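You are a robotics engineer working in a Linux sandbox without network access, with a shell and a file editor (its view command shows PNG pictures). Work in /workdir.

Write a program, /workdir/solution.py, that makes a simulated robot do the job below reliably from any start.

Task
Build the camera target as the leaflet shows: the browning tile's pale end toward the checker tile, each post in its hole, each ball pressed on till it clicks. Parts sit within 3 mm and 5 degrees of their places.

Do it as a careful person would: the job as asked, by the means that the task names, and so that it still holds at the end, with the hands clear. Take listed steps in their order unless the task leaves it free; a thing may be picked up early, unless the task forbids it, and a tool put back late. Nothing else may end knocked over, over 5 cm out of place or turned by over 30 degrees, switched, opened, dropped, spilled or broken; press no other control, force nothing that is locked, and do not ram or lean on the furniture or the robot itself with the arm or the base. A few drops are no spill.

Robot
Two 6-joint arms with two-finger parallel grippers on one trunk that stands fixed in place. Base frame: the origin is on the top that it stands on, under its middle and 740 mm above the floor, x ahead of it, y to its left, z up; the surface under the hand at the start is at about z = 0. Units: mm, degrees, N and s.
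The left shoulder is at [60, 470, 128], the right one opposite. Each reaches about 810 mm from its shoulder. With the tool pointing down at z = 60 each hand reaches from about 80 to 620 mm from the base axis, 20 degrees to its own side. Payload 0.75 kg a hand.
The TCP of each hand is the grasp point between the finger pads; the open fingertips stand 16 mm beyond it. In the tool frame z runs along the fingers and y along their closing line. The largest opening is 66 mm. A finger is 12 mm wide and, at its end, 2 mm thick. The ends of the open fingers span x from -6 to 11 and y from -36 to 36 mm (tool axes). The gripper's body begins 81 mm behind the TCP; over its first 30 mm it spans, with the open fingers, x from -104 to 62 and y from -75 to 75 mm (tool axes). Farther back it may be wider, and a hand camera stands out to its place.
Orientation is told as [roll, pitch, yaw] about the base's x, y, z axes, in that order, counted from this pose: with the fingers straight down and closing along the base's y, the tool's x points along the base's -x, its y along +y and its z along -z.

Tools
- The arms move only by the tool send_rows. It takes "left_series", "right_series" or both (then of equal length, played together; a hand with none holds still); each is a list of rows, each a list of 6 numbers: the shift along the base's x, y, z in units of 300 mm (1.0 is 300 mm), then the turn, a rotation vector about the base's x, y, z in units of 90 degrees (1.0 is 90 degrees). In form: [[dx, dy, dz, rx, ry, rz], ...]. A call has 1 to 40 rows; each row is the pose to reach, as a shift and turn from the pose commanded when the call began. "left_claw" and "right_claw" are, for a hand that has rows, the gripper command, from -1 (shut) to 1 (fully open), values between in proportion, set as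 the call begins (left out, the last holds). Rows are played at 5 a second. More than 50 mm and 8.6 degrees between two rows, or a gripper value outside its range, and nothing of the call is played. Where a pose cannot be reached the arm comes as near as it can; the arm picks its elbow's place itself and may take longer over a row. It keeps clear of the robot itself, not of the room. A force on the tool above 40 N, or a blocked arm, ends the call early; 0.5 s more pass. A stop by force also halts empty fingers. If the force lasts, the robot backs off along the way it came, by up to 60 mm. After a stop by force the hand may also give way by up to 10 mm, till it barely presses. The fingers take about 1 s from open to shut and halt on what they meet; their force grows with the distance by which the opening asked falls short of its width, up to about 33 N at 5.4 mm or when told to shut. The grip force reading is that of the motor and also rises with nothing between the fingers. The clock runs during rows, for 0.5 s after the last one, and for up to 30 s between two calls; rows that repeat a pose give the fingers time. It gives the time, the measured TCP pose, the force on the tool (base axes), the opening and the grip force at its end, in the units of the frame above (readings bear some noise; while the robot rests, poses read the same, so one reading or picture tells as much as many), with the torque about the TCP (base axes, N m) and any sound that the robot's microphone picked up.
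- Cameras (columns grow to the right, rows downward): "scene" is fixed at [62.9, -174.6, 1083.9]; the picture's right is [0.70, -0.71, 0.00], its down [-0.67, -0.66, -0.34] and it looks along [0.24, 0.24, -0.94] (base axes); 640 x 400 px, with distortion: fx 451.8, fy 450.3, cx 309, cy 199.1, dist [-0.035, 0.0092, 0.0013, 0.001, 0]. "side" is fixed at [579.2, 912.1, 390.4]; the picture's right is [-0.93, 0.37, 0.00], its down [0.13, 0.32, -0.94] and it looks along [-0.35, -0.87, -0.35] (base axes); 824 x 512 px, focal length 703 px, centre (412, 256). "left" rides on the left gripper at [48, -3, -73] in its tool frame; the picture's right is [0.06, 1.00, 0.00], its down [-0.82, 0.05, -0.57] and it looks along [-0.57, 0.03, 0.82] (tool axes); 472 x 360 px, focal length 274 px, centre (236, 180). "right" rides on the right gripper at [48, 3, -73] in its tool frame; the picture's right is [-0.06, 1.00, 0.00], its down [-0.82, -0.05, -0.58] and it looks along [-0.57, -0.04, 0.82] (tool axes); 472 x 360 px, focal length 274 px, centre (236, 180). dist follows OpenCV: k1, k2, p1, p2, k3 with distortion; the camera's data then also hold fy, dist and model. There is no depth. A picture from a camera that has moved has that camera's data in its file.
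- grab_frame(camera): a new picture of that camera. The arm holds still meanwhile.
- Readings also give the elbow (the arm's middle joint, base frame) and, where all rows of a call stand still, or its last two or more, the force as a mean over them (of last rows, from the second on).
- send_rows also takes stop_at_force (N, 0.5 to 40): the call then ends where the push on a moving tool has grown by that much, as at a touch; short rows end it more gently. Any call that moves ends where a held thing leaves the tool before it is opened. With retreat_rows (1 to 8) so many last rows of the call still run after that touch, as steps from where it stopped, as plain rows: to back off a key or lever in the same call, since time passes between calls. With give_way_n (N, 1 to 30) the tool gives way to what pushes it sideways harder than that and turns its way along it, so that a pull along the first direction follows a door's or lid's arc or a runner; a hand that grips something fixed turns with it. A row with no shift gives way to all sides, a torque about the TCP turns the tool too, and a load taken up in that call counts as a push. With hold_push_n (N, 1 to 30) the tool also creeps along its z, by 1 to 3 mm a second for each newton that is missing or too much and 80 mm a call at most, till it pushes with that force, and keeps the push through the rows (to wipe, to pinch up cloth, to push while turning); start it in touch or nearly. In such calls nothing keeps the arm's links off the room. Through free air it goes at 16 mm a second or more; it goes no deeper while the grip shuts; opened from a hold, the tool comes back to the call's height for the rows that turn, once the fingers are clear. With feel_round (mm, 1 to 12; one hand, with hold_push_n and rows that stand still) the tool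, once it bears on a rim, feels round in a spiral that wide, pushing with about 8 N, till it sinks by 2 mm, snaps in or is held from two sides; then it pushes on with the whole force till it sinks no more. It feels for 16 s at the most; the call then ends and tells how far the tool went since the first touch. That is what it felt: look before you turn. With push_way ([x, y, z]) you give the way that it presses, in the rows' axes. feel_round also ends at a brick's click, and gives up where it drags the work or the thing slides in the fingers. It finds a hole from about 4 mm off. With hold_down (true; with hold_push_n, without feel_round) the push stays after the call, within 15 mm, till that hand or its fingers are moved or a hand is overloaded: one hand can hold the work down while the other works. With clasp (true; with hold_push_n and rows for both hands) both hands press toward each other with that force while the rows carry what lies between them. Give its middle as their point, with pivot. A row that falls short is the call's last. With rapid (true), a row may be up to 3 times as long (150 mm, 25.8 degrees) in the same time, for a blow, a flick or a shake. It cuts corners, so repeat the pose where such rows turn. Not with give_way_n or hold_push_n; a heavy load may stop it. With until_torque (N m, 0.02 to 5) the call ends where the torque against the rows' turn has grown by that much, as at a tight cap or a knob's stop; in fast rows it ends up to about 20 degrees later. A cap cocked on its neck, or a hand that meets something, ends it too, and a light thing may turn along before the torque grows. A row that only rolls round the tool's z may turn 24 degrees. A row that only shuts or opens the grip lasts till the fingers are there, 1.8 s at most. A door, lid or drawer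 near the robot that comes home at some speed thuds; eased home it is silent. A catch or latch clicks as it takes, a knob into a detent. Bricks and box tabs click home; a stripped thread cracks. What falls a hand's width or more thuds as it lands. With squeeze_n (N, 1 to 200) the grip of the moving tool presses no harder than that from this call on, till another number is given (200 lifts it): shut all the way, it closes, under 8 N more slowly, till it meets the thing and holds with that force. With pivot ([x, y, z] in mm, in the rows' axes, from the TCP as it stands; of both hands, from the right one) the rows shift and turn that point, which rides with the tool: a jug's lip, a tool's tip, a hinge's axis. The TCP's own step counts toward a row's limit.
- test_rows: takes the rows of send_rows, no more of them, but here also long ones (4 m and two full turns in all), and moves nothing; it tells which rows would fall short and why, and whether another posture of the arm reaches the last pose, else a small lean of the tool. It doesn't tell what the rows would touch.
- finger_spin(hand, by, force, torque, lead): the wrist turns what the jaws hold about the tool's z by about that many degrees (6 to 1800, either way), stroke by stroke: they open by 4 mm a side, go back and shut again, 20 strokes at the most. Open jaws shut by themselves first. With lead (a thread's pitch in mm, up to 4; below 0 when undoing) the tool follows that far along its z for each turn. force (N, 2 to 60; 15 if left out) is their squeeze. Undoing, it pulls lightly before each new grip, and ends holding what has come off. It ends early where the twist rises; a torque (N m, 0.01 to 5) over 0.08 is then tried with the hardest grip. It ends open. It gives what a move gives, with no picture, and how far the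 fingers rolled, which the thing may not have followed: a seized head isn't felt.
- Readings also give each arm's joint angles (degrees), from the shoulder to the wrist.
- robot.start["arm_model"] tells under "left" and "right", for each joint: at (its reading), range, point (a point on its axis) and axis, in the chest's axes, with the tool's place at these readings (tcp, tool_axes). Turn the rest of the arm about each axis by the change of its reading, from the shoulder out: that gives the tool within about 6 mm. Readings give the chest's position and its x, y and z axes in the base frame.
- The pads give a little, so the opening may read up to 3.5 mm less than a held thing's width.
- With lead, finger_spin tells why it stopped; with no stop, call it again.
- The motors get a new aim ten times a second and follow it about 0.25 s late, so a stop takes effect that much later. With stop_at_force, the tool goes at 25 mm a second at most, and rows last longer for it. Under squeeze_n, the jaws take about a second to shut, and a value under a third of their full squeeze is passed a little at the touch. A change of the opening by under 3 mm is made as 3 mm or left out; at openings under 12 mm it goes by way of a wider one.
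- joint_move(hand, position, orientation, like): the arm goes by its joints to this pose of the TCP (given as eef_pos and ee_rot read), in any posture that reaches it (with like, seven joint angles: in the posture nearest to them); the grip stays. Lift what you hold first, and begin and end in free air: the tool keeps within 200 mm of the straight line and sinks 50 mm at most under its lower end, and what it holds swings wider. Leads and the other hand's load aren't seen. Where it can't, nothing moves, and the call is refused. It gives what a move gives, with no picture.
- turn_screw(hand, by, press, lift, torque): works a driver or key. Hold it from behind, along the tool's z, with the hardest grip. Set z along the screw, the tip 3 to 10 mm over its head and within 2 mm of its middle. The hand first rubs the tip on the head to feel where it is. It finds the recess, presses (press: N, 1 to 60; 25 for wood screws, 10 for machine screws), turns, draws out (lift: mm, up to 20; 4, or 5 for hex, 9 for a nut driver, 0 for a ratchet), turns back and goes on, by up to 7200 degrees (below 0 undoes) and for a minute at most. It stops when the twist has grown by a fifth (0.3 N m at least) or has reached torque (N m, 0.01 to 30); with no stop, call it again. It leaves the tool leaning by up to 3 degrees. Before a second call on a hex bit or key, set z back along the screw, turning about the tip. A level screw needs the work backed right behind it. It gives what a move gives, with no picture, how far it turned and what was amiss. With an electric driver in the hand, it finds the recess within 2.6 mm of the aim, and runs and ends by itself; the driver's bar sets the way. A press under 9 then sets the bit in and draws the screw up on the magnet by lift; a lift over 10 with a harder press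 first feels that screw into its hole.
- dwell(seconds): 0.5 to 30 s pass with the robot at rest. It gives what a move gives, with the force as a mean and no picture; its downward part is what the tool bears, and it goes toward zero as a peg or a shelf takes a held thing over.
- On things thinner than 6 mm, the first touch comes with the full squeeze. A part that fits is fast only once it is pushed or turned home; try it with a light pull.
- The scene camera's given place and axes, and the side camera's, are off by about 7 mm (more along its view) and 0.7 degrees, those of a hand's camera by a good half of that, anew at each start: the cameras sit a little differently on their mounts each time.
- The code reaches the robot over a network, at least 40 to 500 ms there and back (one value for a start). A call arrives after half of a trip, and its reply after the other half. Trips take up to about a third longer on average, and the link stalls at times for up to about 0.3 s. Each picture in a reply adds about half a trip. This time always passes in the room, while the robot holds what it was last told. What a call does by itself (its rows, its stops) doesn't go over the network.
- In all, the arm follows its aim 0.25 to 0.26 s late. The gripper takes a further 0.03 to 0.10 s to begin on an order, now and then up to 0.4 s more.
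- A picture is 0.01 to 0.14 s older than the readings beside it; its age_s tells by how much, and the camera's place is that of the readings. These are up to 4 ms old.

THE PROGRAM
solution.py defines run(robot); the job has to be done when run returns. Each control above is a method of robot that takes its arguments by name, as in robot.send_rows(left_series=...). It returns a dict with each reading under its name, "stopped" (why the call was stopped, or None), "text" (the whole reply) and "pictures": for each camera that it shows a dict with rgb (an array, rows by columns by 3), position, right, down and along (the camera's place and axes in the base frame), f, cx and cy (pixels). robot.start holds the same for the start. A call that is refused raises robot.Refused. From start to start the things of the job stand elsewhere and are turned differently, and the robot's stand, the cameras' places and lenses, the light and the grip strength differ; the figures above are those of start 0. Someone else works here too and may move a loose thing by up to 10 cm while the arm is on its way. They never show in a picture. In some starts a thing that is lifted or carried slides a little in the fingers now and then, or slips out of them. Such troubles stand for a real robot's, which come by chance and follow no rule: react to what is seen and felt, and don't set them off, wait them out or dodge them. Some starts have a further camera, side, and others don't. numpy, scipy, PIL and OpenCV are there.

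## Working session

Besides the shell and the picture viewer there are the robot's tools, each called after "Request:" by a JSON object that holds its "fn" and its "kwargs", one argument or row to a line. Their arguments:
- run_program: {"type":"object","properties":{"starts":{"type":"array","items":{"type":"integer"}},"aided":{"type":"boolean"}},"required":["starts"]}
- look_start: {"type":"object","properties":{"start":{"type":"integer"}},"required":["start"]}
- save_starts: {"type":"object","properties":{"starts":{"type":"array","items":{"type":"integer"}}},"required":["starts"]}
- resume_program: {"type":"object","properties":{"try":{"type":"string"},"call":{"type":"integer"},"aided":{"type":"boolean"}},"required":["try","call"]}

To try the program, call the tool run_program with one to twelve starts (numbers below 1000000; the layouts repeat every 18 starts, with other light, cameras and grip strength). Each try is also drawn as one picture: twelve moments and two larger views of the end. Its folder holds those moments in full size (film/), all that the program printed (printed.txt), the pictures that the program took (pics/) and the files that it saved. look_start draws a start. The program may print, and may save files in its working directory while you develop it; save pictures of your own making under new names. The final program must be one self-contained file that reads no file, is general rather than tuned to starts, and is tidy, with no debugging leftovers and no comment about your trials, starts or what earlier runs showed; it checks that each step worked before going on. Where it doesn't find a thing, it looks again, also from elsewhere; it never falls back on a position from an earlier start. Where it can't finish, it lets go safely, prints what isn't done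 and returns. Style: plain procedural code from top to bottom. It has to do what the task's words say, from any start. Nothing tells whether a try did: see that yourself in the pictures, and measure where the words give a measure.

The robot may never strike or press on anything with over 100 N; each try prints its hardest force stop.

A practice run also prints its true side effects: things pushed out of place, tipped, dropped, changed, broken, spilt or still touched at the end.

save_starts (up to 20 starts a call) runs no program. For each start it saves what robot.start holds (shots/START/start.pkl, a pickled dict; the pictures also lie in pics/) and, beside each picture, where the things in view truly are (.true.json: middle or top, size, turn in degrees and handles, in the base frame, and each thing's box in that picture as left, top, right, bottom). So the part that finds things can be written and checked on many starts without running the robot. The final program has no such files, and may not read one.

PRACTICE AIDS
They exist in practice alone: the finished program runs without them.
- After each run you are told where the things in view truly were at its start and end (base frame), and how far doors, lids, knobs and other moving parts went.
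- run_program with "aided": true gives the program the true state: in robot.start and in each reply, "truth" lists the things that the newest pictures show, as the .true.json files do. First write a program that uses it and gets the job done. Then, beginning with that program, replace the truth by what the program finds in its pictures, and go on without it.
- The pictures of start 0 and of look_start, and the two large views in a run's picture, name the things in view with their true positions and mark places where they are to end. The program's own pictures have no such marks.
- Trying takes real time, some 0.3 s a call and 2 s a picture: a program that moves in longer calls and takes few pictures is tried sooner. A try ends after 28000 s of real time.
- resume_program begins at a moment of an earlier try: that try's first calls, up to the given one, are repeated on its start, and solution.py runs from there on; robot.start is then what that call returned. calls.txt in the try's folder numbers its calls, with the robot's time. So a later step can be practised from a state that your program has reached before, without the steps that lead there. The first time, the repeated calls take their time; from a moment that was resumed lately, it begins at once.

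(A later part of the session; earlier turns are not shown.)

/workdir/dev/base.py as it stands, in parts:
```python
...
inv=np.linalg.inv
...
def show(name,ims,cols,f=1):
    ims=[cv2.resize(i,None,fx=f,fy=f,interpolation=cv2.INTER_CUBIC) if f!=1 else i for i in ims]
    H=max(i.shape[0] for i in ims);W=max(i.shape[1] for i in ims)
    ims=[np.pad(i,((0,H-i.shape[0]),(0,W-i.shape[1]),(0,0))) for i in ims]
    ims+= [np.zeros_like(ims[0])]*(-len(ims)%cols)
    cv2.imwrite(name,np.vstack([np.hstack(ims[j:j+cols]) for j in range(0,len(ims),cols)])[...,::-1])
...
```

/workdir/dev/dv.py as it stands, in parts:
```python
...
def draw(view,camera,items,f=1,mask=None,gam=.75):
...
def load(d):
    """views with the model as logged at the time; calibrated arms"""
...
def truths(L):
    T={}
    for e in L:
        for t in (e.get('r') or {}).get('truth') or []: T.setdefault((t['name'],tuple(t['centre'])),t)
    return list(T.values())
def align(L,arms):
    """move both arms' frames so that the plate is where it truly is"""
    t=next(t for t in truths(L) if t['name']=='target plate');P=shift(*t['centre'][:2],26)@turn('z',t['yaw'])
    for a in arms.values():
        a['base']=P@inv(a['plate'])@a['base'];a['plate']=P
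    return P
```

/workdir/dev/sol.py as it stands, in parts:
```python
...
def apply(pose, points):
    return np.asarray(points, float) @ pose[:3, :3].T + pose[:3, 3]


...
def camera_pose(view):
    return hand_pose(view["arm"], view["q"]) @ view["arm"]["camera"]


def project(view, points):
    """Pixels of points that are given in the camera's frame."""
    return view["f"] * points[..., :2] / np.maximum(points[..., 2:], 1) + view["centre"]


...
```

```bash
cd /workdir && cat src/d_fit.py src/e_room.py
```

```text
# ---------------------------------------------------------------- pictures

def look(arm):
    picture = arm["robot"].grab_frame(camera=arm["hand"])["pictures"][arm["hand"]]
    arm["q"] = inverse(arm["side"], read_camera(picture) @ inv(arm["mount"]))
    return {"arm": arm, "q": arm["q"], "gap": arm["gap"], "rgb": np.float32(picture["rgb"]),
            "f": picture["f"], "centre": np.array([picture["cx"], picture["cy"]]) - 0.5}


def camera_pose(view):
    return hand_pose(view["arm"], view["q"]) @ view["arm"]["camera"]


def project(view, points):
    """Pixels of points that are given in the camera's frame."""
    return view["f"] * points[..., :2] / np.maximum(points[..., 2:], 1) + view["centre"]


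def sample(image, pixels, border=cv2.BORDER_REPLICATE):
    return cv2.remap(image, np.float32(pixels), None, cv2.INTER_LINEAR, borderMode=border)


def cover(view, mask, points, margin=0):
    """Mark the convex hull of points, given in the camera's frame, in a mask."""
    hull = cv2.convexHull(np.int32(project(view, points).clip(-9000, 9000).round()))
    cv2.fillConvexPoly(mask, hull, 1)
    if margin:
        cv2.polylines(mask, [hull], True, 1, 2 * margin)


def finger_mask(view, margin=3):
    """The pixels that the hand's own fingers hide."""
    mask = np.zeros(view["rgb"].shape[:2], np.uint8)
    blade = [(-1.6, 0, 16), (8.5, 0, 16), (8.5, 2, 16), (-25, 6.5, -50), (-25, 30, -50),
             (17, 20, -27), (17, 3, -27)]
    knuckle = [(x, y, z) for x, z in ((24.5, -38), (29, -47), (29, -65), (-25, -65)) for y in (6, 28)]
    for sign in (-1, 1):
        for part in (blade, knuckle):
            points = (np.array(part) + [0, view["gap"] / 2, 0]) * [1, sign, 1]
            cover(view, mask, apply(inv(view["arm"]["camera"]), points), margin)
    return mask


# ---------------------------------------------------------------- outlines
# An outline is a list of rows: a point, the edge's direction there, and the way to
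# the side that shows more of the thing's tint. It depends on where the eye is.

GREY = np.full(3, 1 / 3)


def edge(start, end, toward, spacing=3.0):
    start, end = np.array(start, float), np.array(end, float)
    count = max(int(norm(end - start) / spacing), 2)
    points = np.linspace(start, end, 2 * count + 1)[1::2]
    return np.hstack([points, np.tile(np.r_[unit(end - start), toward], (count, 1))])


def circle(centre, radius, count, axes=np.eye(3)):
    angles = np.linspace(0, 2 * np.pi, count, endpoint=False)[:, None]
    out = np.cos(angles) * axes[0] + np.sin(angles) * axes[1]
    return np.hstack([centre + radius * out, np.cross(axes[2], out), -out])


def reverse(outline):
    return outline * np.repeat([1, 1, -1], 3)


def rectangle(half_x, half_y):
    """The four sides of a rectangle as start, end and outward direction."""
    corners = np.array([(1, -1, 0), (1, 1, 0), (-1, 1, 0), (-1, -1, 0), (1, -1, 0)])
    return [(a * [half_x, half_y, 0], b * [half_x, half_y, 0], (a + b) / 2)
            for a, b in zip(corners, corners[1:])]


def box_outline(eye, half, height):
    """The silhouette of a box whose top face is at z = 0."""
    edges = []
    for start, end, out in rectangle(*half):
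        drop = [0, 0, height * ((eye - start) @ out > 0)]
        edges.append(edge(start - drop, end - drop, -out, 5))
    return np.vstack(edges)


def finger_outline(gap):
    edges = []
    for sign in (-1, 1):
        def at(x, y, z):
            return x, sign * (gap / 2 + y), z
        edges += [edge(at(7, -0.1, 16), at(0, -0.1, 16), (0, -sign, 0), 0.7),
                  edge(at(-1.6, -0.1, 16), at(-14.3, 3.5, -19), (0, -sign, 0), 1.5),
                  edge(at(8.3, 2, 16), at(12.4, 10.5, -4), (1, 0, 0.5), 1)]
    return np.vstack(edges)


RIM = [2.2, 1.5, 1.5]
RING = [10.4, 5.1, 0.3]


def plate_outline(eye):
    edges = [reverse(box_outline(eye, PLATE_HALF, PLATE_HEIGHT))]
    for x, y in RINGS:
        edges += [circle((x, y, RING[2]), RING[0], 24), reverse(circle((x, y, RING[2]), RING[1], 12))]
    for name, (x, y) in POCKETS.items():
        for start, end, out in rectangle(*TILE_HALF[name]):
            rod = np.array([x, y, RIM[1]]) + RIM[0] * out
            across = unit(np.cross(end - start, eye - start - rod))
            for side in (across, -across):
                edges.append(edge(start + rod + RIM[2] * side, end + rod + RIM[2] * side, -side, 5))
    return np.vstack(edges)


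# ---------------------------------------------------------------- fitting

def find_edges(view, tint, pixels, normals, reach):
    """How far along each normal the tint rises most, and how steeply."""
    steps = np.arange(-reach - 3, reach + 3.1, 0.5)
    line = pixels[:, None] + steps[:, None] * normals[:, None]
    beside = (normals[:, ::-1] * [1, -1])[:, None]
    colours = sum(sample(view["rgb"], line + k * beside) for k in (-1, 0, 1)) / 3 / view["arm"]["table"]
    rise = 2 * ndimage.gaussian_filter1d(colours @ tint, max(1.5, reach / 4), axis=1, order=1)
    peak = (rise >= ndimage.maximum_filter1d(rise, 3, axis=1)) & (abs(steps) <= reach)
    best = np.argmax(peak * rise * np.exp(-0.3 * (steps / reach) ** 2), axis=1)
    rows = np.arange(len(best))
    # The exact place is taken in linear light, where blur doesn't shift an edge.
    slope = norm(ndimage.gaussian_filter1d(colours ** 2.2, 1.2, axis=1, order=1), axis=2)
    slope *= abs(steps - steps[best, None]) <= 1.5
    weight = np.maximum(slope - 0.5 * slope.max(axis=1, keepdims=True), 0) + 1e-12
    return weight @ steps / weight.sum(axis=1), (peak * rise)[rows, best]


def fit(view, camera, shape, pose, spread, mask=None, reaches=(8, 4, 2, 2)):
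    """Move a pose, within its spread, till the shape's outline lies on the picture's edges.

    Returns the pose, the share of the visible outline that was matched, the share of
    the outline that is visible, and the information matrix of the result.
    """
    outline_from, tint, least = shape
    to_camera, prior, firmness = inv(camera), pose, 1 / np.square(spread)
    size = np.array(view["rgb"].shape[1::-1])
    for reach in reaches:
        outline = outline_from(apply(inv(pose), camera[:3, 3]))
        total = len(outline)
        pixels = project(view, apply(to_camera @ pose, outline[:, :3]))
        visible = ((pixels > 3) & (pixels < size - 4)).all(axis=1)
        if mask is not None:
            columns, rows = np.int32(pixels[visible].round()).T
            visible[visible] = mask[rows, columns] == 0
        if visible.sum() < 12:
            return {"pose": prior, "match": 0.0, "seen": 0.0, "information": np.diag(firmness)}
        outline, pixels = outline[visible], pixels[visible]
        along, toward = (project(view, apply(to_camera @ pose, outline[:, :3] + 0.1 * way)) - pixels
                         for way in (outline[:, 3:6], outline[:, 6:]))
        normals = unit(along[:, ::-1] * [1, -1])
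        normals *= np.where((normals * toward).sum(axis=1, keepdims=True) < 0, -1, 1)
        offsets, strength = find_edges(view, tint, pixels, normals, reach)
        goals = (pixels * normals).sum(axis=1) + offsets
        for tolerance in np.array([0.6, 0.4, 0.3, 0.2, 0.2]) * reach:
            arms = outline[:, :3] @ pose[:3, :3].T
            points = apply(to_camera, arms + pose[:3, 3])
            pixels = project(view, points)
            errors = (pixels * normals).sum(axis=1) - goals
            depthwise = -((pixels - view["centre"]) * normals).sum(axis=1)
            pull = np.c_[view["f"] * normals, depthwise] / points[:, 2:] @ to_camera[:3, :3]
            jacobian = np.hstack([pull, np.radians(np.cross(arms, pull))])
            weights = (strength > least) / (1 + (errors / tolerance) ** 2) ** 2 / (0.3 * reach) ** 2
            information = jacobian.T * weights @ jacobian + np.diag(firmness)
            gradient = jacobian.T @ (weights * errors) + firmness * difference(prior, pose)
            pose = nudge(pose, -np.linalg.solve(information, gradient))
    match = np.mean((strength > least) & (abs(errors) < 0.8))
    return {"pose": pose, "match": match, "seen": len(outline) / total, "information": information}


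def from_above(view, image, height, step, radius=480):
    """An image as it would lie on a level plane, on a grid of step mm, and the grid's corner."""
    camera = camera_pose(view)
    rows, columns = image.shape[:2]
    corners = np.array([(0, 0), (columns, 0), (0, rows), (columns, rows), (columns / 2, rows)])
    rays = np.c_[(corners - view["centre"]) / view["f"], np.ones(5)] @ camera[:3, :3].T
    ground = rays[:, :2] * (camera[2, 3] - height) / np.maximum(-rays[:, 2:], 0.05)
    low, high = (camera[:2, 3] + bound.clip(-radius, radius) for bound in (ground.min(0), ground.max(0)))
    x, y = np.meshgrid(np.arange(low[0], high[0] + step, step), np.arange(low[1], high[1] + step, step))
    pixels = project(view, apply(inv(camera), np.dstack([x, y, np.full(x.shape, height)])))
    return sample(image, pixels, cv2.BORDER_CONSTANT), low


def search_plane(view, shape, height, step, yaws, count):
    """The likeliest poses of a flat shape at a height, as pairs of score and pose."""
    outline_from, tint, _ = shape
    feature = np.float32(np.tanh(2 * (view["rgb"] / view["arm"]["table"] @ tint)))
    free = np.float32(finger_mask(view) == 0)
    layers, corner = from_above(view, np.dstack([feature, free]), height, step)
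    valid = cv2.erode(np.uint8(layers[..., 1] > 0.99), np.ones((3, 3)), borderValue=0)
    slopes = np.gradient(layers[..., 0]) * valid
    outline = outline_from(np.array([0, 0, 1e4]))
    half = int(norm(outline[:, :2], axis=1).max() / step) + 2
    slopes = [cv2.GaussianBlur(np.pad(slope, half), (0, 0), 1) for slope in slopes[::-1]]
    found = []
    for yaw in yaws:
        spin = turn("z", yaw)
        columns, rows = np.int32((apply(spin, outline[:, :3])[:, :2] / step).round()).T + half
        score = 0
        for slope, toward in zip(slopes, apply(spin, outline[:, 6:]).T):
            kernel = np.zeros((2 * half + 1, 2 * half + 1), np.float32)
            np.add.at(kernel, (rows, columns), toward / len(outline))
            score = score + cv2.matchTemplate(slope, kernel, cv2.TM_CCORR)
        _, best, _, place = cv2.minMaxLoc(score)
        found.append((best, shift(*(corner + step * np.array(place)), height) @ spin))
    return sorted(found, key=lambda pair: -pair[0])[:count]


PLATE = (plate_outline, GREY, 0.025)


# ---------------------------------------------------------------- keeping clear
# A solid is a pose, half sizes in x and y, a corner radius, its lowest and highest z,
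# and the margin that the hand keeps from it.

def solid(pose, half_x, half_y, radius, low, high, margin):
    return np.r_[inv(pose)[:3].ravel(), half_x, half_y, radius, low, high, margin]


def block_points(low, high, spacing):
    axes = [np.linspace(a, b, int((b - a) / spacing) + 2) for a, b in zip(low, high)]
    return np.stack(np.meshgrid(*axes), axis=-1).reshape(-1, 3)


BODY = np.vstack([block_points((-22, -75, -105), (22, 75, -81), 16),
                  block_points((-104, -24, -135), (-60, 24, -93), 16),
                  block_points((42, -12, -88), (62, 12, -68), 16),
                  block_points((-40, -35, -230), (35, 35, -115), 25)])


def hand_points(gap):
    """Points that fill the gripper, in the tool's frame."""
    depths = [-81, -42, -20, 0, 16]
    parts = [BODY]
    for z in np.linspace(-72, 16, 12):
        back, front, thick = (np.interp(z, depths, sizes) for sizes in
                              ([-22, -25, -16, -8, -2], [24, 30, 23, 14, 9], [27, 27, 21, 10, 2.5]))
        blade = block_points((back, gap / 2, z), (front, gap / 2 + thick, z), 15)[::2]
        parts += [blade, blade * [1, -1, 1]]
    return np.vstack(parts)


def clearance(points, solids):
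    """The least distance of the points from the solids, less the solids' margins."""
    frames = solids[:, :12].reshape(-1, 3, 4)
    half_x, half_y, radius, low, high, margin = solids[:, 12:].T[..., None]
    x, y, z = (frames[:, :, :3] @ points.T + frames[:, :, 3:]).transpose(1, 0, 2)
    side = np.hypot(np.maximum(abs(x) - half_x, 0), np.maximum(abs(y) - half_y, 0)) - radius
    level = np.maximum(low - z, z - high)
    outside = np.hypot(np.maximum(side, 0), np.maximum(level, 0))
    return (outside + np.minimum(np.maximum(side, level), 0) - margin).min()


TABLE = solid(np.eye(4), 0, 0, 5000, -500, 0, 2)
TRUNK = solid(np.eye(4), 0, 0, 50, 0, 700, 15)
UNEXPLORED = np.array([TRUNK, solid(np.eye(4), 0, 0, 5000, -500, 130, 0),
                       solid(shift(470, 0, 130) @ turn("y", 36), 0, 700, 10, -100, 170, 10)])


def raised(arm, q, level):
    """Joints with the tool lifted to a level, and drawn in as far as reach demands."""
    pose = hand_pose(arm, q)
    rise = level - pose[2, 3]
    inward = unit(shoulder(arm["side"])[:2, 3] - pose[:2, 3])
    for pull in range(0, 250, 10) if rise > 0 else ():
        lifted = joints_for(arm, shift(*(pull * inward), rise) @ pose)
        if lifted[2] > LOWEST[2]:
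            lifted[5] = q[5] + (lifted[5] - q[5] + 180) % 360 - 180
            return lifted.clip(LOWEST - 4, HIGHEST + 2)
    return q


def travel(arm, goal, solids, opening=None):
    """Go to the goal's joints by the lowest way that passes everything with room to spare."""
    side = arm["side"]
    points = hand_points(max(arm["gap"], opening or 0))
    if arm["held"]:
        points = np.vstack([points, apply(arm["held"]["in_hand"], thing_points(arm["held"]))])
    best = None
    for level in (0, 70, 100, 130, 160, 200, 250, 320):
        corners = [arm["q"], raised(arm, arm["q"], level), raised(arm, goal, level), goal]
        legs = [(a, b, mm) for a, b, mm in zip(corners, corners[1:], (25, 44, 25)) if a is not b]
        dense = [arm["q"]] + [q for a, b, _ in legs for q in between(side, a, b, 15, 6)]
        poses = [hand_pose(arm, q) for q in dense]
        room = np.array([clearance(apply(pose, points), solids) for pose in poses])
        gone = np.cumsum([0] + [norm(a[:3, 3] - b[:3, 3]) for a, b in zip(poses, poses[1:])])
        wanted = np.minimum(np.minimum(room[0] + 0.2 * gone, room[-1] + 0.2 * (gone[-1] - gone)) - 3, 20)
        slack = (room - wanted).min()
        if best is None or slack > best[0]:
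            best = slack, legs
        if slack >= 0:
            break
    path = [q for a, b, mm in best[1] for q in between(side, a, b, mm, 7.6)]
    return follow(arm, path, opening)


def facing(azimuth, tilt):
    """The tool's orientation with its fingers leaning by tilt toward the azimuth."""
    return turn("z", azimuth) @ turn("y", -tilt) @ DOWN


def viewpoints(arm, point, distance, solids, tilts=(0, -15, 15, 30)):
    """Joints from which the hand camera sees a point just above the fingertips."""
    ahead = arm["camera"][:3, 3] + distance * turn("y", -17)[:3, 2]
    points = hand_points(FULL_OPENING)
    found = []
    for tilt in tilts:
        for azimuth in range(0, 360, 20):
            pose = shift(*point) @ facing(azimuth, tilt) @ shift(*-ahead)
            q = joints_for(arm, pose)
            if joint_room(q) > 0 and clearance(apply(pose, points), solids) > 15:
                found.append(q)
    return found
```

```bash
cd /workdir && cat src/f_calib.py dev/mk.sh dev/log.py dev/dv.py dev/x1.py dev/x2.py
```

```text
# ---------------------------------------------------------------- survey and calibration

def survey(arm):
    """Pictures of all of the table on the arm's side."""
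    views = []
    for radius, height, tilt, bearings in ((175, 320, -12, (-30, 10, 50, 90)),
                                           (400, 300, 5, range(86, -21, -21))):
        for bearing in bearings:
            pose = (shoulder(arm["side"]) @ turn("z", arm["side"] * bearing)
                    @ shift(radius, 0, height - 128) @ facing(0, tilt))
            travel(arm, joints_for(arm, pose), UNEXPLORED, FULL_OPENING)
            views.append(look(arm))
    return views


def learn_camera(arm, views):
    """Take the table's colour, and the camera's place on the hand from the fingers' outline."""
    arm["table"] = np.median([view["rgb"][:100, 100:-100] for view in views], axis=(0, 1, 2))
    fingers = (lambda eye: finger_outline(arm["gap"]), GREY, 0.05)
    fits = [fit(view, np.eye(4), fingers, inv(arm["mount"]), [5, 5, 5, 0.5, 0.5, 0.5],
                reaches=(30, 20, 10, 4, 2, 2)) for view in views]
    fits = sorted(fits, key=lambda result: -result["match"])[:5]
    steps = [difference(arm["mount"], inv(result["pose"])) for result in fits]
    arm["camera"] = nudge(arm["mount"], np.median(steps, axis=0))


def level(pose, height):
    return shift(*pose[:2, 3], height) @ turn("z", heading(pose[:2, 0]))


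def spot_plate(view, guess=None):
    """Fit the plate in one picture, even if the camera's pose is rough; None if it isn't there."""
    camera, mask = camera_pose(view), finger_mask(view)
    guesses = [guess] if guess is not None else [
        pose for _, pose in search_plane(view, PLATE, PLATE_HEIGHT, 3, range(0, 360, 4), 4)]
    fits = [fit(view, camera, PLATE, pose, [15, 15, 15, 3, 3, 3], mask, (12, 8, 4, 2, 2)) for pose in guesses]
    best = max(fits, key=lambda result: result["match"] * result["seen"])
    if best["match"] > 0.65 and best["seen"] > 0.4:
        return dict(best, q=view["q"], camera=camera)
    return spot_plate(view) if guess is not None else None


def solve_arm(arm, sightings, camera):
    """Fit base, joint offsets and camera to sightings of the plate. Returns the plate's pose."""
    spread = np.r_[6, 6, 6, 0.5, 0.5, 1, 1, 1, 2.5, 2.5, 2.5, 0.3, 0.3, 0.6, 0.5, 0.5, 0.5, 50, 50, 10]
    floor = np.diag(np.repeat([0.5, 0.1], 3) ** 2)
    weights = [inv(np.linalg.cholesky(4 * inv(seen["information"]) + floor)) for seen in sightings]
    pivot, tips, plate = shoulder(arm["side"]), shift(3, 0, 16), level(sightings[-1]["pose"], PLATE_HEIGHT)

    def take(x):
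        arm["base"] = nudge(pivot, np.r_[x[:5], 0]) @ inv(pivot)
        arm["offsets"] = x[5:11]
        arm["camera"] = nudge(tips, x[11:17]) @ inv(tips) @ camera
        return nudge(plate, np.r_[x[17:19], 0, 0, 0, x[19]])

    def errors(x):
        pose = take(x)
        misses = [weight @ difference(seen["pose"], seen["camera"]
                                      @ inv(hand_pose(arm, seen["q"]) @ arm["camera"]) @ pose)
                  for seen, weight in zip(sightings, weights)]
        return np.r_[np.ravel(misses), x / spread]

    return take(least_squares(errors, np.zeros(20), x_scale=spread, loss="soft_l1", f_scale=2).x)


def calibrate(arm, views, plate):
    """Look at the plate from well-spread postures and fit the arm's model to what is seen."""
    camera = arm["camera"]
    sightings = [seen for seen in (spot_plate(view, plate) for view in views
                                   if in_view(view, plate[:3, 3], 0)) if seen]
    postures = [q for distance in (240, 300)
                for q in viewpoints(arm, plate[:3, 3], distance, UNEXPLORED, (-15, 0, 15, 30))]
    chosen = [seen["q"] for seen in sightings] + [arm["q"]]
    for _ in range(5):
        chosen.append(max(postures, key=lambda q: norm((q - np.array(chosen)) * [2, 2, 2, 2, 2, 0.7], axis=1).min()))
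    for q in sorted(chosen[-5:], key=lambda q: q[5]):
        if sightings:
            plate = solve_arm(arm, sightings, camera)
        travel(arm, q, UNEXPLORED)
        sightings += filter(None, [spot_plate(look(arm), plate)])
    arm["sightings"] = sightings
    return solve_arm(arm, sightings, camera) if len(sightings) > 3 else None


def in_view(view, point, margin):
    pixel = project(view, apply(inv(camera_pose(view)), point))
    return bool(np.all((pixel > margin) & (pixel < np.array(view["rgb"].shape[1::-1]) - margin)))


def first_sight(views):
    """The plate's pose from the pictures that show most dark ground."""
    def darkness(view):
        dark = (view["rgb"] / view["arm"]["table"]).mean(axis=2) < 0.5
        flat, _ = from_above(view, np.uint8(dark & (finger_mask(view) == 0)), PLATE_HEIGHT, 5, 300)
        return cv2.erode(cv2.dilate(flat, np.ones((5, 5))), np.ones((15, 15))).sum()

    for view in sorted(views, key=darkness, reverse=True):
        seen = spot_plate(view)
        if seen:
            return level(seen["pose"], PLATE_HEIGHT)
    return None
#!/bin/bash
# usage: mk.sh [footer]  -> solution.py ; always refreshes dev/sol.py
cd /workdir; cat src/[a-z]_*.py > dev/sol.py
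if [ -n "$1" ]; then cat dev/sol.py "$@" > solution.py; fi


import pickle, time, traceback
LOG = []
class Spy:
    def __init__(s, r): s.r = r; s.start = r.start; s.Refused = r.Refused; s.n = 0; s.clock = 0; s.truth = r.start.get('truth')
    def __getattr__(s, k):
        def call(**kw):
            out = getattr(s.r, k)(**kw); s.n += 1
            if out.get('clock') is not None: s.clock = out['clock']
            if out.get('truth'): s.truth = out['truth']
            LOG.append(dict(k=k, n=s.n, kw=kw, r=out))
            if out.get('stopped'): print('STOP', s.n, out['stopped'][:110])
            return out
        return call
_follow = follow
def follow(arm, path, *a, **k):
    q0 = arm['q'].copy(); r = _follow(arm, path, *a, **k)
    LOG.append(dict(k='follow', hand=arm['hand'], q0=q0, path=np.array(path), q=arm['q'].copy(), way=arm['way'], aim=arm['aim'].copy(), trim=arm['trim'].copy()))
    return r
_look = look
def look(arm):
    v = _look(arm); LOG[-1].update(gap=arm['gap'], q=v['q'], model={k: arm[k] for k in ('base', 'offsets', 'camera', 'table')}, hand=arm['hand'], held=arm['held'] and dict(arm['held'])); v['n'] = LOG[-1]['n']
    return v
def wrap(job):
    def run(robot):
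        np.set_printoptions(precision=1, suppress=True, linewidth=200)
        spy = Spy(robot); LOG.append(dict(k='start', r=robot.start)); t = time.process_time()
        try: job(spy)
        except Exception: traceback.print_exc()
        print('cpu %.0f' % (time.process_time() - t))
        pickle.dump(LOG, open('log.pkl', 'wb'))
    return run
import os;os.environ['OMP_NUM_THREADS']='1';os.environ['OPENBLAS_NUM_THREADS']='1'
import sys,glob,pickle,time,json
from sol import *
import sol
from base import show
np.set_printoptions(precision=2,suppress=True,linewidth=170)
def mkarm(s,hand):
    mount=inv(read_tool(s,hand))@read_camera(s['pictures'][hand])
    return {"hand":hand,"side":SIDES[hand],"base":np.eye(4),"offsets":np.zeros(6),"mount":mount,"camera":mount,"table":None,"held":None}
def mkview(arm,p,gap):
    return {"arm":arm,"q":inverse(arm['side'],read_camera(p)@inv(arm['mount'])),"gap":gap,"rgb":np.float32(p['rgb']),"f":p['f'],"centre":np.array([p['cx'],p['cy']])-.5}
def draw(view,camera,items,f=1,mask=None,gam=.75):
    im=np.uint8(255*(view['rgb']/255)**gam)
    if mask is not None: im[cv2.morphologyEx(mask,cv2.MORPH_GRADIENT,np.ones((2,2)))>0]=(255,0,255)
    im=cv2.resize(im,None,fx=f,fy=f,interpolation=cv2.INTER_CUBIC)
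    for shape,pose in items:
        o=shape[0](apply(inv(pose),camera[:3,3]))
        for u in project(view,apply(inv(camera)@pose,o[:,:3])):
            if abs(u).max()<2000: cv2.circle(im,tuple(int(v) for v in (u+.5)*f),0 if f<2 else 1,(0,255,0),-1)
    return im
def load(d):
    """views with the model as logged at the time; calibrated arms"""
    L=pickle.load(open(d+'/log.pkl','rb'));s=L[0]['r']
    arms={h:mkarm(s,h) for h in SIDES} if 'left' in s['pictures'] and 'right' in s['pictures'] else {h:{"hand":h,"side":SIDES[h],"held":None} for h in SIDES}
    V=[]
    for e in L:
        if e['k']=='grab_frame' and 'model' in e:
            h=e['hand'];arms[h].update(e['model']);p=e['r']['pictures'][h]
            V.append({"arm":arms[h],"q":e['q'],"gap":e['gap'],"rgb":np.float32(p['rgb']),"f":p['f'],"centre":np.array([p['cx'],p['cy']])-.5,'n':e['n'],'truth':e['r'].get('truth'),'held':e['held'],'hand':h})
        if e['k']=='cal': arms[e['hand']].update(e['model']);arms[e['hand']]['plate']=e['plate']
    return L,arms,V
def truths(L):
    T={}
    for e in L:
        for t in (e.get('r') or {}).get('truth') or []: T.setdefault((t['name'],tuple(t['centre'])),t)
    return list(T.values())
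def align(L,arms):
    """move both arms' frames so that the plate is where it truly is"""
    t=next(t for t in truths(L) if t['name']=='target plate');P=shift(*t['centre'][:2],26)@turn('z',t['yaw'])
    for a in arms.values():
        a['base']=P@inv(a['plate'])@a['base'];a['plate']=P
    return P
def job(robot):
    arms = {h: start_arm(robot, h) for h in SIDES}; views = {}; plate = None; truth = {}
    for h, arm in arms.items():
        views[h] = survey(arm); learn_camera(arm, views[h])
        if plate is None: plate = first_sight(views[h])
        p = calibrate(arm, views[h], plate)
        print(h, len(arm['sightings']), p[:3, 3], heading(p[:2, 0]).round(1), arm['offsets'], robot.clock)
        LOG.append(dict(k='cal', hand=h, plate=p, model={k: arm[k] for k in ('base', 'offsets', 'camera', 'table')}))
        travel(arm, PARKED, UNEXPLORED)
    robot.grab_frame(camera='scene')
    T = {(t['name'], tuple(t['centre'])): t for e in LOG if 'r' in e for t in e['r'].get('truth') or []}
    S = [TABLE, TRUNK]
    for t in T.values():
        P = shift(*t['centre'][:2]) @ turn('z', t['yaw'])
        if t['tilt']: S.append(solid(P, 0, 0, 65, 0, 36, 3))
        else: S.append(solid(P, t['size'][0] / 2, t['size'][1] / 2, 0, 0, t['foot_top_z'][1], 3))
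    S = np.array(S); rng = np.random.default_rng(0); balls = 0
    if int(plate[0, 3] / 30) not in (6, 8, 10): return
    for h, arm in arms.items():
        for t in T.values():
            if t['name'].split()[-1] not in ('post', 'ball', 'tile') or (t['centre'][1] > 0) != (h == 'left'): continue
            if 'ball' in t['name']:
                balls += 1
                if balls > 2: continue
            Q = [q for d in (130, 160) for q in viewpoints(arm, t['centre'], d, S, (0, 20, 40))]
            if not Q: continue
            Q = [Q[i] for i in rng.permutation(len(Q))[:3]]
            for q in sorted(Q, key=lambda q: q[5]):
                travel(arm, q, S); look(arm); LOG[-1]['of'] = t
        travel(arm, PARKED, S)
run = wrap(job)
def job(robot):
    arms = {h: start_arm(robot, h) for h in SIDES}; arm = arms['left']; side = -1; out = []
    rng = np.random.default_rng(1)
    for c, rr, bs in (((60, 470), (115, 135, 155, 175), (-10, -50, -90)), ((0, 0), (75, 100, 125), (30, 80))):
        for b in bs:
            for az in range(0, 360, 45):
                top = shift(*c) @ turn('z', b) @ shift(rr[-1], 0, 200) @ facing(az, 0)
                q = joints_for(arm, top)
                if abs(q[5]) > 172: continue
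                if c[1] == 0: q = joints_for(arm, shift(*c) @ turn('z', b) @ shift(170, 0, 200) @ facing(az, 0))
                r = send(arm, [q]); o = forward(side, arm['aim'])
                if 'out of reach' in r['text']: print('bad', c, b, az); arm['aim'] = arm['q']; continue
                for rad in rr:
                    for tilt in ((0, 35) if b == bs[1] else (0,)):
                        P = [shift(*c) @ turn('z', b) @ shift(rad, 0, z) @ facing(az, tilt) for z in (200, 15)]
                        t = robot.test_rows(left_series=[(difference(o, p) / np.repeat([300, 90], 3)).tolist() for p in P])['text']
                        out.append((c, b, az, rad, tilt, P[1], t))
    print(out[0][-1]); print(out[-1][-1])
    LOG.append(dict(k='probe', out=out))
run = wrap(job)
```

```bash
cd /workdir && cat dev/base.py | head -60; cat tmp/tab.py; python3 - <<'E'
import sys;sys.path.insert(0,'dev')
from dv import *
for s in (41,42,49,50):
    L,arms,V=load(f'runs/010_start{s}')
    print(s,len(V),[ (e['hand'][0],e['of']['name']) for e in L if 'of' in e])
for t in truths(L): print(t)
E
```

```text
import numpy as np, cv2, pickle
from scipy.spatial.transform import Rotation as Ro
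from scipy import ndimage as ndi
from scipy.optimize import least_squares
np.set_printoptions(precision=2,suppress=True,linewidth=170)
R0=np.diag([-1.,1,-1])
def rot(rpy): return Ro.from_euler('xyz',rpy,degrees=True).as_matrix()@R0
def rv(v): return Ro.from_rotvec(np.asarray(v,float),degrees=True).as_matrix()
def vr(R): return Ro.from_matrix(R).as_rotvec(degrees=True)
def Rz(a):
    c,s=np.cos(np.radians(a)),np.sin(np.radians(a)); return np.array([[c,-s,0],[s,c,0],[0,0,1.]])
def Ry(a):
    c,s=np.cos(np.radians(a)),np.sin(np.radians(a)); return np.array([[c,0,s],[0,1.,0],[-s,0,c]])
def T(R,p):
    M=np.eye(4);M[:3,:3]=R;M[:3,3]=p;return M
def ap(M,P): return np.asarray(P,float)@M[:3,:3].T+M[:3,3]
inv=np.linalg.inv
def camT(p):
    R=np.array([p['right'],p['down'],p['along']]).T
    u,_,v=np.linalg.svd(R)
    return T(u@v,p['position'])
def proj(p,Pc):
    x=Pc[...,0]/Pc[...,2];y=Pc[...,1]/Pc[...,2]
    if 'dist' in p:
        k1,k2,p1,p2,k3=p['dist'];r=x*x+y*y;g=1+r*(k1+r*(k2+r*k3))
        x,y=x*g+2*p1*x*y+p2*(r+2*x*x),y*g+p1*(r+2*y*y)+2*p2*x*y
    return np.stack([p['f']*x+p['cx']-.5,p.get('fy',p['f'])*y+p['cy']-.5],-1)
SG={'left':-1,'right':1}
def fk(h,q):
    s=SG[h]
    R=Rz(s*q[0])@Ry(q[1]);p=np.array([60,-470.*s,128])+R@[59.6,0,300]
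    R=R@Ry(q[2]);p=p+R@[0,0,300]
    R=R@Rz(s*q[3])@Ry(q[4]);p=p+R@[0,0,199.7]
    return T(R@Rz(s*q[5]),p)
def q6(r,h): return np.array(r[h+'_joint angles'])[[0,1,3,4,5,6]]
def ik(h,M,q0):
    def f(q):
        N=fk(h,q);return np.r_[N[:3,3]-M[:3,3],3*vr(N[:3,:3]@M[:3,:3].T)]
    return least_squares(f,q0).x
def pose(r,h): return T(rot(r[h+'_ee_rot']),r[h+'_eef_pos'])
def show(name,ims,cols,f=1):
    ims=[cv2.resize(i,None,fx=f,fy=f,interpolation=cv2.INTER_CUBIC) if f!=1 else i for i in ims]
    H=max(i.shape[0] for i in ims);W=max(i.shape[1] for i in ims)
    ims=[np.pad(i,((0,H-i.shape[0]),(0,W-i.shape[1]),(0,0))) for i in ims]
    ims+= [np.zeros_like(ims[0])]*(-len(ims)%cols)
    cv2.imwrite(name,np.vstack([np.hstack(ims[j:j+cols]) for j in range(0,len(ims),cols)])[...,::-1])
def rectify(p,M,x0,x1,y0,y1,z,res):
    # M: plane frame -> camera
    X,Y=np.meshgrid(np.arange(x0,x1,res),np.arange(y1,y0,-res))
    uv=proj(p,ap(M,np.stack([X,Y,X*0+z],-1))).astype(np.float32)
    return cv2.remap(p['rgb'],uv[...,0],uv[...,1],cv2.INTER_CUBIC)
import json,glob
for i in range(18):
    T={}
    for f in glob.glob(f'shots/{i}/pics/*.true.json'):
        for t in json.load(open(f))['things']:
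            T[(t['name'],tuple(t['centre']))]=t
    s=f'{i}: '
    for k in sorted(T):
        t=T[k];c=t['centre']
        n=t['name'].split()[0][:3]
        if n=='mar': s+=f"o({c[0]:.0f},{c[1]:.0f}{','+str(c[2]) if c[2]!=14 else ''}{' T'+str(t['tilt']) if t['tilt'] else ''}) "
        elif t['name'].endswith(' post'): s+=f"{n}({c[0]:.0f},{c[1]:.0f}{' L'+str(t['yaw']) if t['tilt'] else ''}{' z'+str(t['foot_top_z'][0]) if not t['tilt'] and t['foot_top_z'][0] else ''}) "
        else: s+=f"{n}({c[0]:.0f},{c[1]:.0f},{t['yaw']:.0f}) "
    print(s)
41 57 [('l', 'red post'), ('l', 'red post'), ('l', 'red post'), ('l', 'blue post'), ('l', 'blue post'), ('l', 'blue post'), ('l', 'green post'), ('l', 'green post'), ('l', 'green post'), ('l', 'yellow post'), ('l', 'yellow post'), ('l', 'yellow post'), ('l', 'purple post'), ('l', 'purple post'), ('l', 'purple post'), ('r', 'checker tile'), ('r', 'checker tile'), ('r', 'checker tile'), ('r', 'browning tile'), ('r', 'browning tile'), ('r', 'browning tile'), ('r', 'marker ball'), ('r', 'marker ball'), ('r', 'marker ball'), ('r', 'marker ball'), ('r', 'marker ball'), ('r', 'marker ball')]
42 57 [('l', 'red post'), ('l', 'red post'), ('l', 'red post'), ('l', 'blue post'), ('l', 'blue post'), ('l', 'blue post'), ('l', 'green post'), ('l', 'green post'), ('l', 'green post'), ('l', 'yellow post'), ('l', 'yellow post'), ('l', 'yellow post'), ('l', 'purple post'), ('l', 'purple post'), ('l', 'purple post'), ('r', 'checker tile'), ('r', 'checker tile'), ('r', 'checker tile'), ('r', 'browning tile'), ('r', 'browning tile'), ('r', 'browning tile'), ('r', 'marker ball'), ('r', 'marker ball'), ('r', 'marker ball'), ('r', 'marker ball'), ('r', 'marker ball'), ('r', 'marker ball')]
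49 57 [('l', 'red post'), ('l', 'red post'), ('l', 'red post'), ('l', 'blue post'), ('l', 'blue post'), ('l', 'blue post'), ('l', 'green post'), ('l', 'green post'), ('l', 'green post'), ('l', 'yellow post'), ('l', 'yellow post'), ('l', 'yellow post'), ('l', 'purple post'), ('l', 'purple post'), ('l', 'purple post'), ('r', 'checker tile'), ('r', 'checker tile'), ('r', 'checker tile'), ('r', 'browning tile'), ('r', 'browning tile'), ('r', 'browning tile'), ('r', 'marker ball'), ('r', 'marker ball'), ('r', 'marker ball'), ('r', 'marker ball'), ('r', 'marker ball'), ('r', 'marker ball')]
50 57 [('l', 'red post'), ('l', 'red post'), ('l', 'red post'), ('l', 'blue post'), ('l', 'blue post'), ('l', 'blue post'), ('l', 'green post'), ('l', 'green post'), ('l', 'green post'), ('l', 'yellow post'), ('l', 'yellow post'), ('l', 'yellow post'), ('l', 'purple post'), ('l', 'purple post'), ('l', 'purple post'), ('l', 'marker ball'), ('l', 'marker ball'), ('l', 'marker ball'), ('r', 'checker tile'), ('r', 'checker tile'), ('r', 'checker tile'), ('r', 'browning tile'), ('r', 'browning tile'), ('r', 'browning tile'), ('r', 'marker ball'), ('r', 'marker ball'), ('r', 'marker ball')]
{'name': 'target plate', 'centre': [196.0, 12.0, 13.0], 'size': [240.0, 170.0, 26.0], 'yaw': 4.0, 'tilt': 0, 'foot_top_z': [0.0, 26.0]}
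{'name': 'checker tile', 'centre': [389.0, -105.0, 8.0], 'size': [70.0, 50.0, 16.0], 'yaw': 149.0, 'tilt': 0, 'foot_top_z': [0.0, 16.0]}
{'name': 'browning tile', 'centre': [368.0, -256.0, 8.0], 'size': [96.0, 36.0, 16.0], 'yaw': -127.0, 'tilt': 0, 'foot_top_z': [0.0, 16.0]}
{'name': 'red post', 'centre': [432.0, 359.0, 13.0], 'size': [33.0, 33.0, 117.0], 'yaw': -168.0, 'tilt': 95, 'foot_top_z': [-9.0, 34.0]}
{'name': 'blue post', 'centre': [165.0, 196.0, 51.0], 'size': [33.0, 33.0, 102.0], 'yaw': 7.0, 'tilt': 0, 'foot_top_z': [0.0, 102.0]}
{'name': 'green post', 'centre': [362.0, 297.0, 44.0], 'size': [33.0, 33.0, 87.0], 'yaw': -156.0, 'tilt': 0, 'foot_top_z': [0.0, 87.0]}
{'name': 'yellow post', 'centre': [446.0, 176.0, 36.0], 'size': [33.0, 33.0, 72.0], 'yaw': 12.0, 'tilt': 0, 'foot_top_z': [0.0, 72.0]}
{'name': 'purple post', 'centre': [422.0, 98.0, 29.0], 'size': [33.0, 33.0, 58.0], 'yaw': -148.0, 'tilt': 0, 'foot_top_z': [0.0, 58.0]}
{'name': 'marker ball', 'centre': [219.0, -446.0, 14.0], 'size': [24.0, 23.0, 27.0], 'yaw': -72.0, 'tilt': 0, 'foot_top_z': [0.0, 27.0]}
{'name': 'marker ball', 'centre': [390.0, 33.0, 14.0], 'size': [24.0, 23.0, 27.0], 'yaw': 118.0, 'tilt': 0, 'foot_top_z': [0.0, 27.0]}
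{'name': 'marker ball', 'centre': [258.0, -297.0, 22.0], 'size': [24.0, 23.0, 27.0], 'yaw': -104.0, 'tilt': 0, 'foot_top_z': [8.0, 35.0]}
{'name': 'marker ball', 'centre': [101.0, -209.0, 14.0], 'size': [24.0, 23.0, 27.0], 'yaw': -28.0, 'tilt': 0, 'foot_top_z': [0.0, 27.0]}
{'name': 'marker ball', 'centre': [150.0, -365.0, 14.0], 'size': [24.0, 23.0, 27.0], 'yaw': -88.0, 'tilt': 0, 'foot_top_z': [0.0, 27.0]}
{'name': 'leaflet', 'centre': [559.0, -158.0, 133.0], 'size': [420.0, 193.0, 265.0], 'yaw': -86.0, 'tilt': 0, 'foot_top_z': [0.0, 265.0]}
{'name': 'post block', 'centre': [300.0, 280.0, 10.0], 'size': [250.0, 60.0, 20.0], 'yaw': -90.0, 'tilt': 0, 'foot_top_z': [0.0, 20.0]}
{'name': 'peg strip', 'centre': [235.0, -268.0, 7.0], 'size': [240.0, 40.0, 13.0], 'yaw': -82.0, 'tilt': 0, 'foot_top_z': [0.0, 13.0]}
```

View /workdir/start0/pics/000_scene.png

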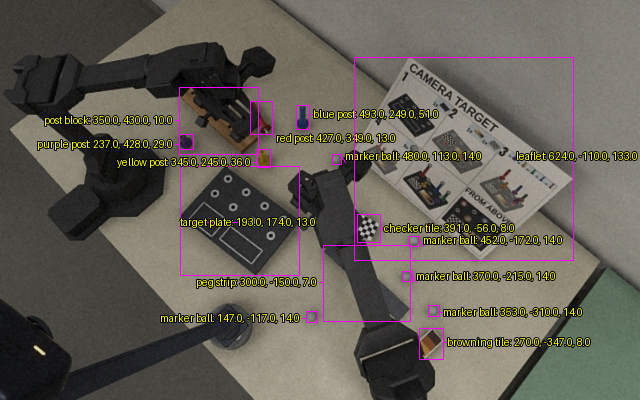

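```bash
cd /workdir && python3 tmp/tab.py; cat > tmp/c1.py <<'E'
import sys;sys.path.insert(0,'dev')
from dv import *
ims=[]
for s in (49,50):
    L,arms,V=load(f'runs/010_start{s}');align(L,arms)
    of={e['n']:e['of'] for e in L if 'of' in e}
    for v in V:
        if v['n'] in of and 'post' in of[v['n']]['name']:
            t=of[v['n']];u=project(v,apply(inv(camera_pose(v)),t['centre'])).astype(int)
            im=np.pad(draw(v,None,[]),((150,150),(150,150),(0,0)))[u[1]+150-110:u[1]+150+110,u[0]+150-110:u[0]+150+110]
            ims.append(im)
show('tmp/a.png',ims[:24],6,1.2)
E
python3 tmp/c1.py
```

```text
0: blu(493,249) bro(270,-347,-6) che(391,-56,-75) gre(452,463) lea(624,-110,-90) o(147,-117) o(353,-310) o(370,-215) o(452,-172) o(480,113) peg(300,-150,-90) pos(350,430,-90) pur(237,428) red(427,349 L160.0) tar(193,174,-83) yel(345,245) 
1: blu(406,423) bro(307,-286,-78) che(313,-131,-123) gre(146,321 L-112.0) lea(504,-132,-91) o(63,83) o(107,-183) o(130,77) o(150,-260) o(410,142) peg(200,-150,-90) pos(250,430,-90) pur(186,393) red(291,617 L-75.0) tar(258,114,-92) yel(78,153) 
2: blu(372,175) bro(359,-435,-73) che(272,-534,104) gre(168,92) lea(563,-332,-91) o(142,-246) o(163,-8) o(323,-333) o(374,-241) o(399,-327) peg(250,-350,-90) pos(300,230,-90) pur(468,216) red(187,348 L-1.0) tar(355,-49,-93) yel(398,336) 
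3: blu(521,274) bro(202,-174,-107) che(455,-232,-174) gre(451,330) lea(625,-274,-89) o(173,50) o(304,-494) o(369,-238) o(371,-378) o(516,23) peg(300,-300,-90) pos(350,280,-90) pur(542,140) red(423,224 L7.0) tar(354,4,-91) yel(212,-24) 
4: blu(162,36) bro(377,-364,-126) che(339,-239,159) gre(486,25) lea(565,-307,-91) o(76,-264) o(175,-70) o(212,-495) o(249,-402,22.0) o(308,-150) peg(247,-337,-88) pos(300,280,-90) pur(398,202) red(408,413 L-132.0) tar(355,1,-91) yel(494,287) 
5: blu(338,578) bro(392,-339,-165) che(453,-145,79) gre(530,184) lea(620,-184,-92) o(76,-127) o(161,-367) o(240,-143) o(349,-128) o(442,-31) peg(300,-200,-90) pos(350,380,-90) pur(471,309) red(181,295 L29.0) tar(250,90,69) yel(555,353) 
6: blu(345,140) bro(38,-125,-5) che(320,-238,43) gre(157,228) lea(506,-280,-89) o(130,-80) o(271,-330) o(307,-520) o(330,-467) o(338,-380) peg(200,-300,-90) pos(250,280,-90) pur(160,114) red(149,343 L86.0) tar(296,-21,-88) yel(410,178) 
7: blu(132,239) bro(452,-201,1) che(453,-116,68) gre(446,406) lea(624,-184,-90) o(104,-311) o(226,-100) o(236,-168) o(340,-360) o(486,-348) peg(300,-200,-90) pos(350,380,-90) pur(267,290) red(296,577 L-66.0) tar(384,88,-85) yel(276,359) 
8: blu(338,178) bro(445,-407,-74) che(411,-182,12) gre(248,287) lea(627,-173,-90) o(188,-397) o(220,-310) o(292,-261,22.0) o(377,-362) o(379,-290) peg(300,-250,-90) pos(350,330,-90) pur(373,526) red(495,296 L-16.0) tar(333,-7,5) yel(277,129) 
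9: blu(502,459) bro(194,-304,24) che(212,-79,-72) gre(299,617) lea(608,-128,-89) o(163,151) o(176,-202) o(389,14) o(415,-198) o(434,-48) peg(300,-150,-90) pos(350,430,-90) pur(454,527) red(269,448 L-3.0) tar(353,167,-90) yel(454,369) 
10: blu(546,332) bro(336,-340,-34) che(412,-101,-129) gre(223,488) o(108,101) o(134,-263) o(145,-66) o(237,-140) o(284,283) peg(300,-150,-90) pos(350,430,-90) pur(418,594) red(432,461 L100.0) tar(374,129,-91) yel(182,94) 
11: blu(546,211) bro(312,-425,125) che(413,-339,71) gre(204,307) lea(617,-187,-90) o(151,-179) o(164,5) o(210,141) o(223,-74) o(441,-43) peg(300,-200,-90) pos(350,380,-90) pur(266,344) red(477,319 L97.0) tar(382,114,-93) yel(214,204) 
12: blu(101,33) bro(379,-306,-164) che(124,-63,-24) gre(152,110) lea(564,-263,-87) o(141,-252) o(148,-350) o(200,27) o(250,-487) o(337,-396) peg(250,-300,-90) pos(305,287,-89) pur(194,364) red(223,284 L-90.0) tar(334,-30,88) yel(519,303) 
13: blu(442,270) bro(234,-517,-133) che(169,-191,-60) gre(265,484) lea(556,-267,-93) o(153,-98) o(162,-302) o(323,-269) o(328,-172) o(375,-196) peg(250,-300,-90) pos(297,294,-86) pur(196,401 L-72.0) red(474,62 L-42.0) tar(311,-6,-88) yel(124,244) 
14: blu(165,196) bro(368,-256,-127) che(389,-105,149) gre(362,297) lea(559,-158,-86) o(101,-209) o(150,-365) o(219,-446) o(258,-297,22.0) o(390,33) peg(235,-268,-82) pos(300,280,-90) pur(422,98) red(432,359 L-168.0) tar(196,12,4) yel(446,176) 
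15: blu(564,368) bro(424,-392,66) che(456,-153,-64) gre(263,397) lea(620,-166,-91) o(77,-98) o(208,-195) o(311,-398) o(370,-155) o(375,-253) peg(300,-200,-90) pos(350,380,-90) pur(429,263) red(171,267 L106.0) tar(369,70,92) yel(443,389) 
16: blu(194,287) bro(351,-369,100) che(80,-161,-98) gre(409,-14) lea(562,-191,-92) o(102,-280) o(221,-469) o(358,-278) o(378,-153) o(397,-215) peg(250,-300,-90) pos(370,269,-65) pur(508,194 L-67.0) red(334,471 L-93.0) tar(235,-16,-88) yel(187,390) 
17: blu(563,172) bro(422,-280,-85) che(346,-498,-129) gre(137,169) lea(608,-293,-95) o(171,-373) o(191,-71) o(228,-217) o(240,-34) o(456,-198) peg(300,-300,-90) pos(350,280,-90) pur(468,267) red(197,56 L-143.0) tar(376,-34,-95) yel(591,53) 
```

View /workdir/tmp/a.png

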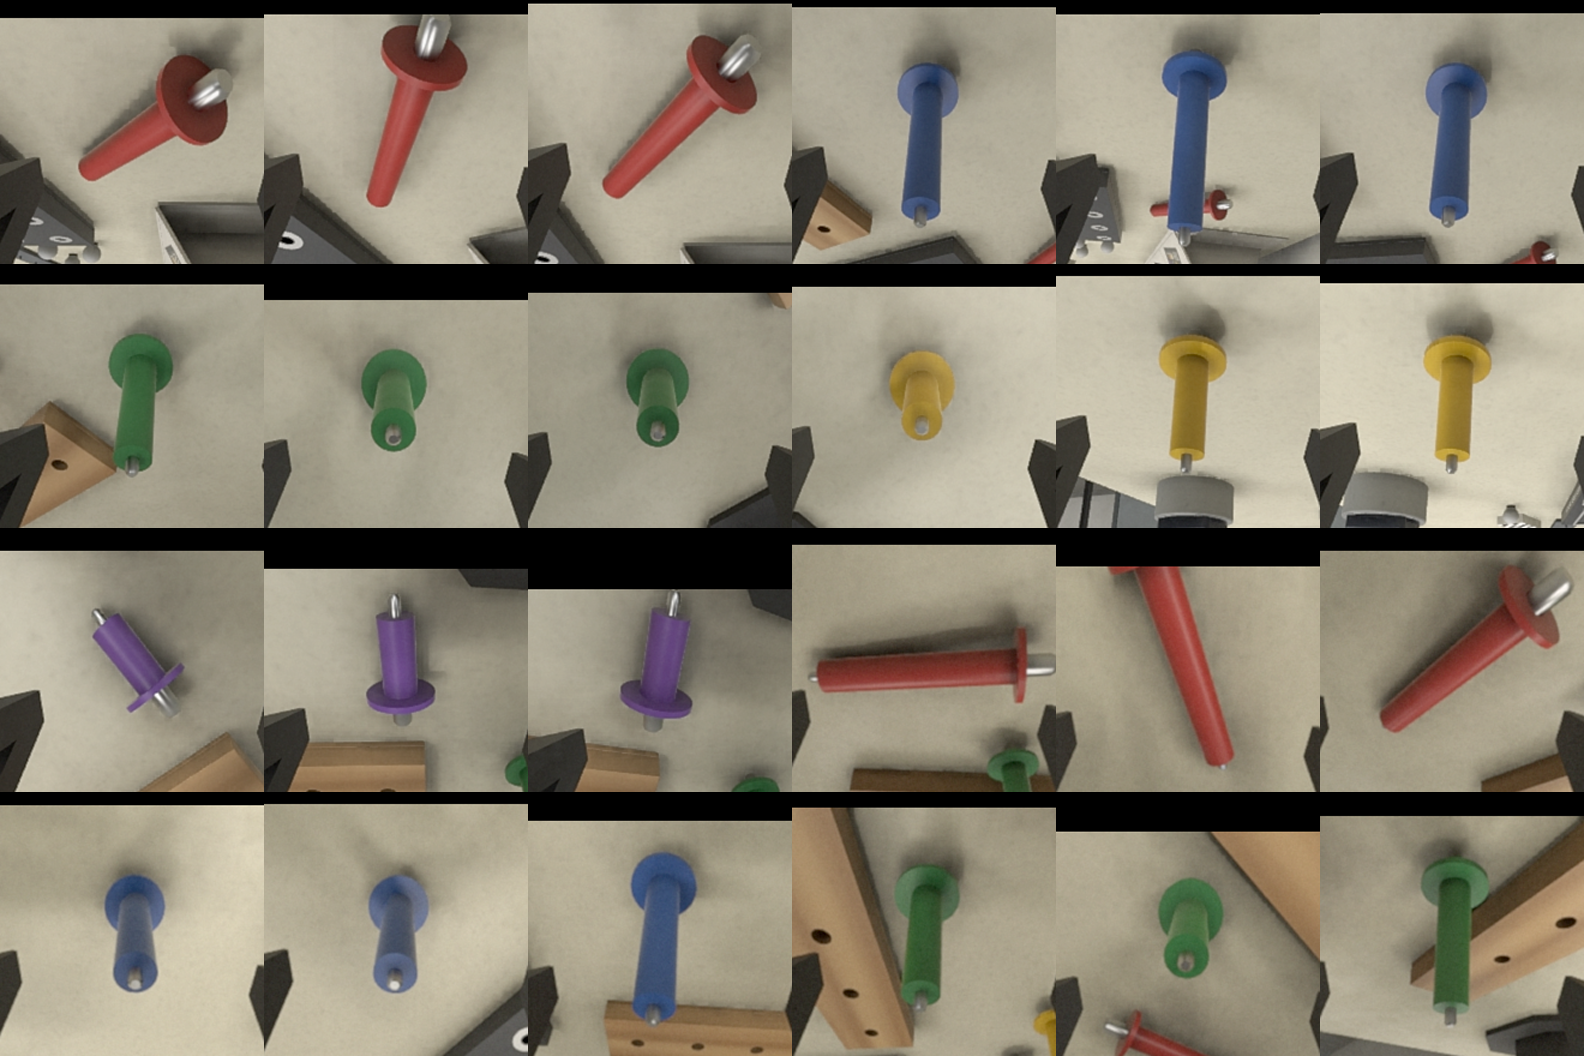

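```bash
cd /workdir && cat > tmp/c2.py <<'E'
import sys;sys.path.insert(0,'dev')
from dv import *
ims=[]
for s in (41,49,50):
    L,arms,V=load(f'runs/010_start{s}');align(L,arms)
    of={e['n']:e['of'] for e in L if 'of' in e}
    for v in V:
        if v['n'] in of and 'post' not in of[v['n']]['name']:
            t=of[v['n']];u=project(v,apply(inv(camera_pose(v)),t['centre'])).astype(int)
            r=40 if 'ball' in t['name'] else 100
            im=np.pad(draw(v,None,[]),((150,150),(150,150),(0,0)))[u[1]+150-r:u[1]+150+r,u[0]+150-r:u[0]+150+r]
            ims.append((r,cv2.resize(im,(250,250),interpolation=cv2.INTER_CUBIC)))
show('tmp/a.png',[i for r,i in ims if r==40][:18]+[i for r,i in ims if r!=40][6:12],6)
E
python3 tmp/c2.py
```

```text
Traceback (most recent call last):
  File "/workdir/tmp/c2.py", line 12, in <module>
    ims.append((r,cv2.resize(im,(250,250),interpolation=cv2.INTER_CUBIC)))
                  ~~~~~~~~~~^^^^^^^^^^^^^^^^^^^^^^^^^^^^^^^^^^^^^^^^^^^^
cv2.error: OpenCV(4.12.0) /io/opencv/modules/imgproc/src/resize.cpp:4208: error: (-215:Assertion failed) !ssize.empty() in function 'resize'
```

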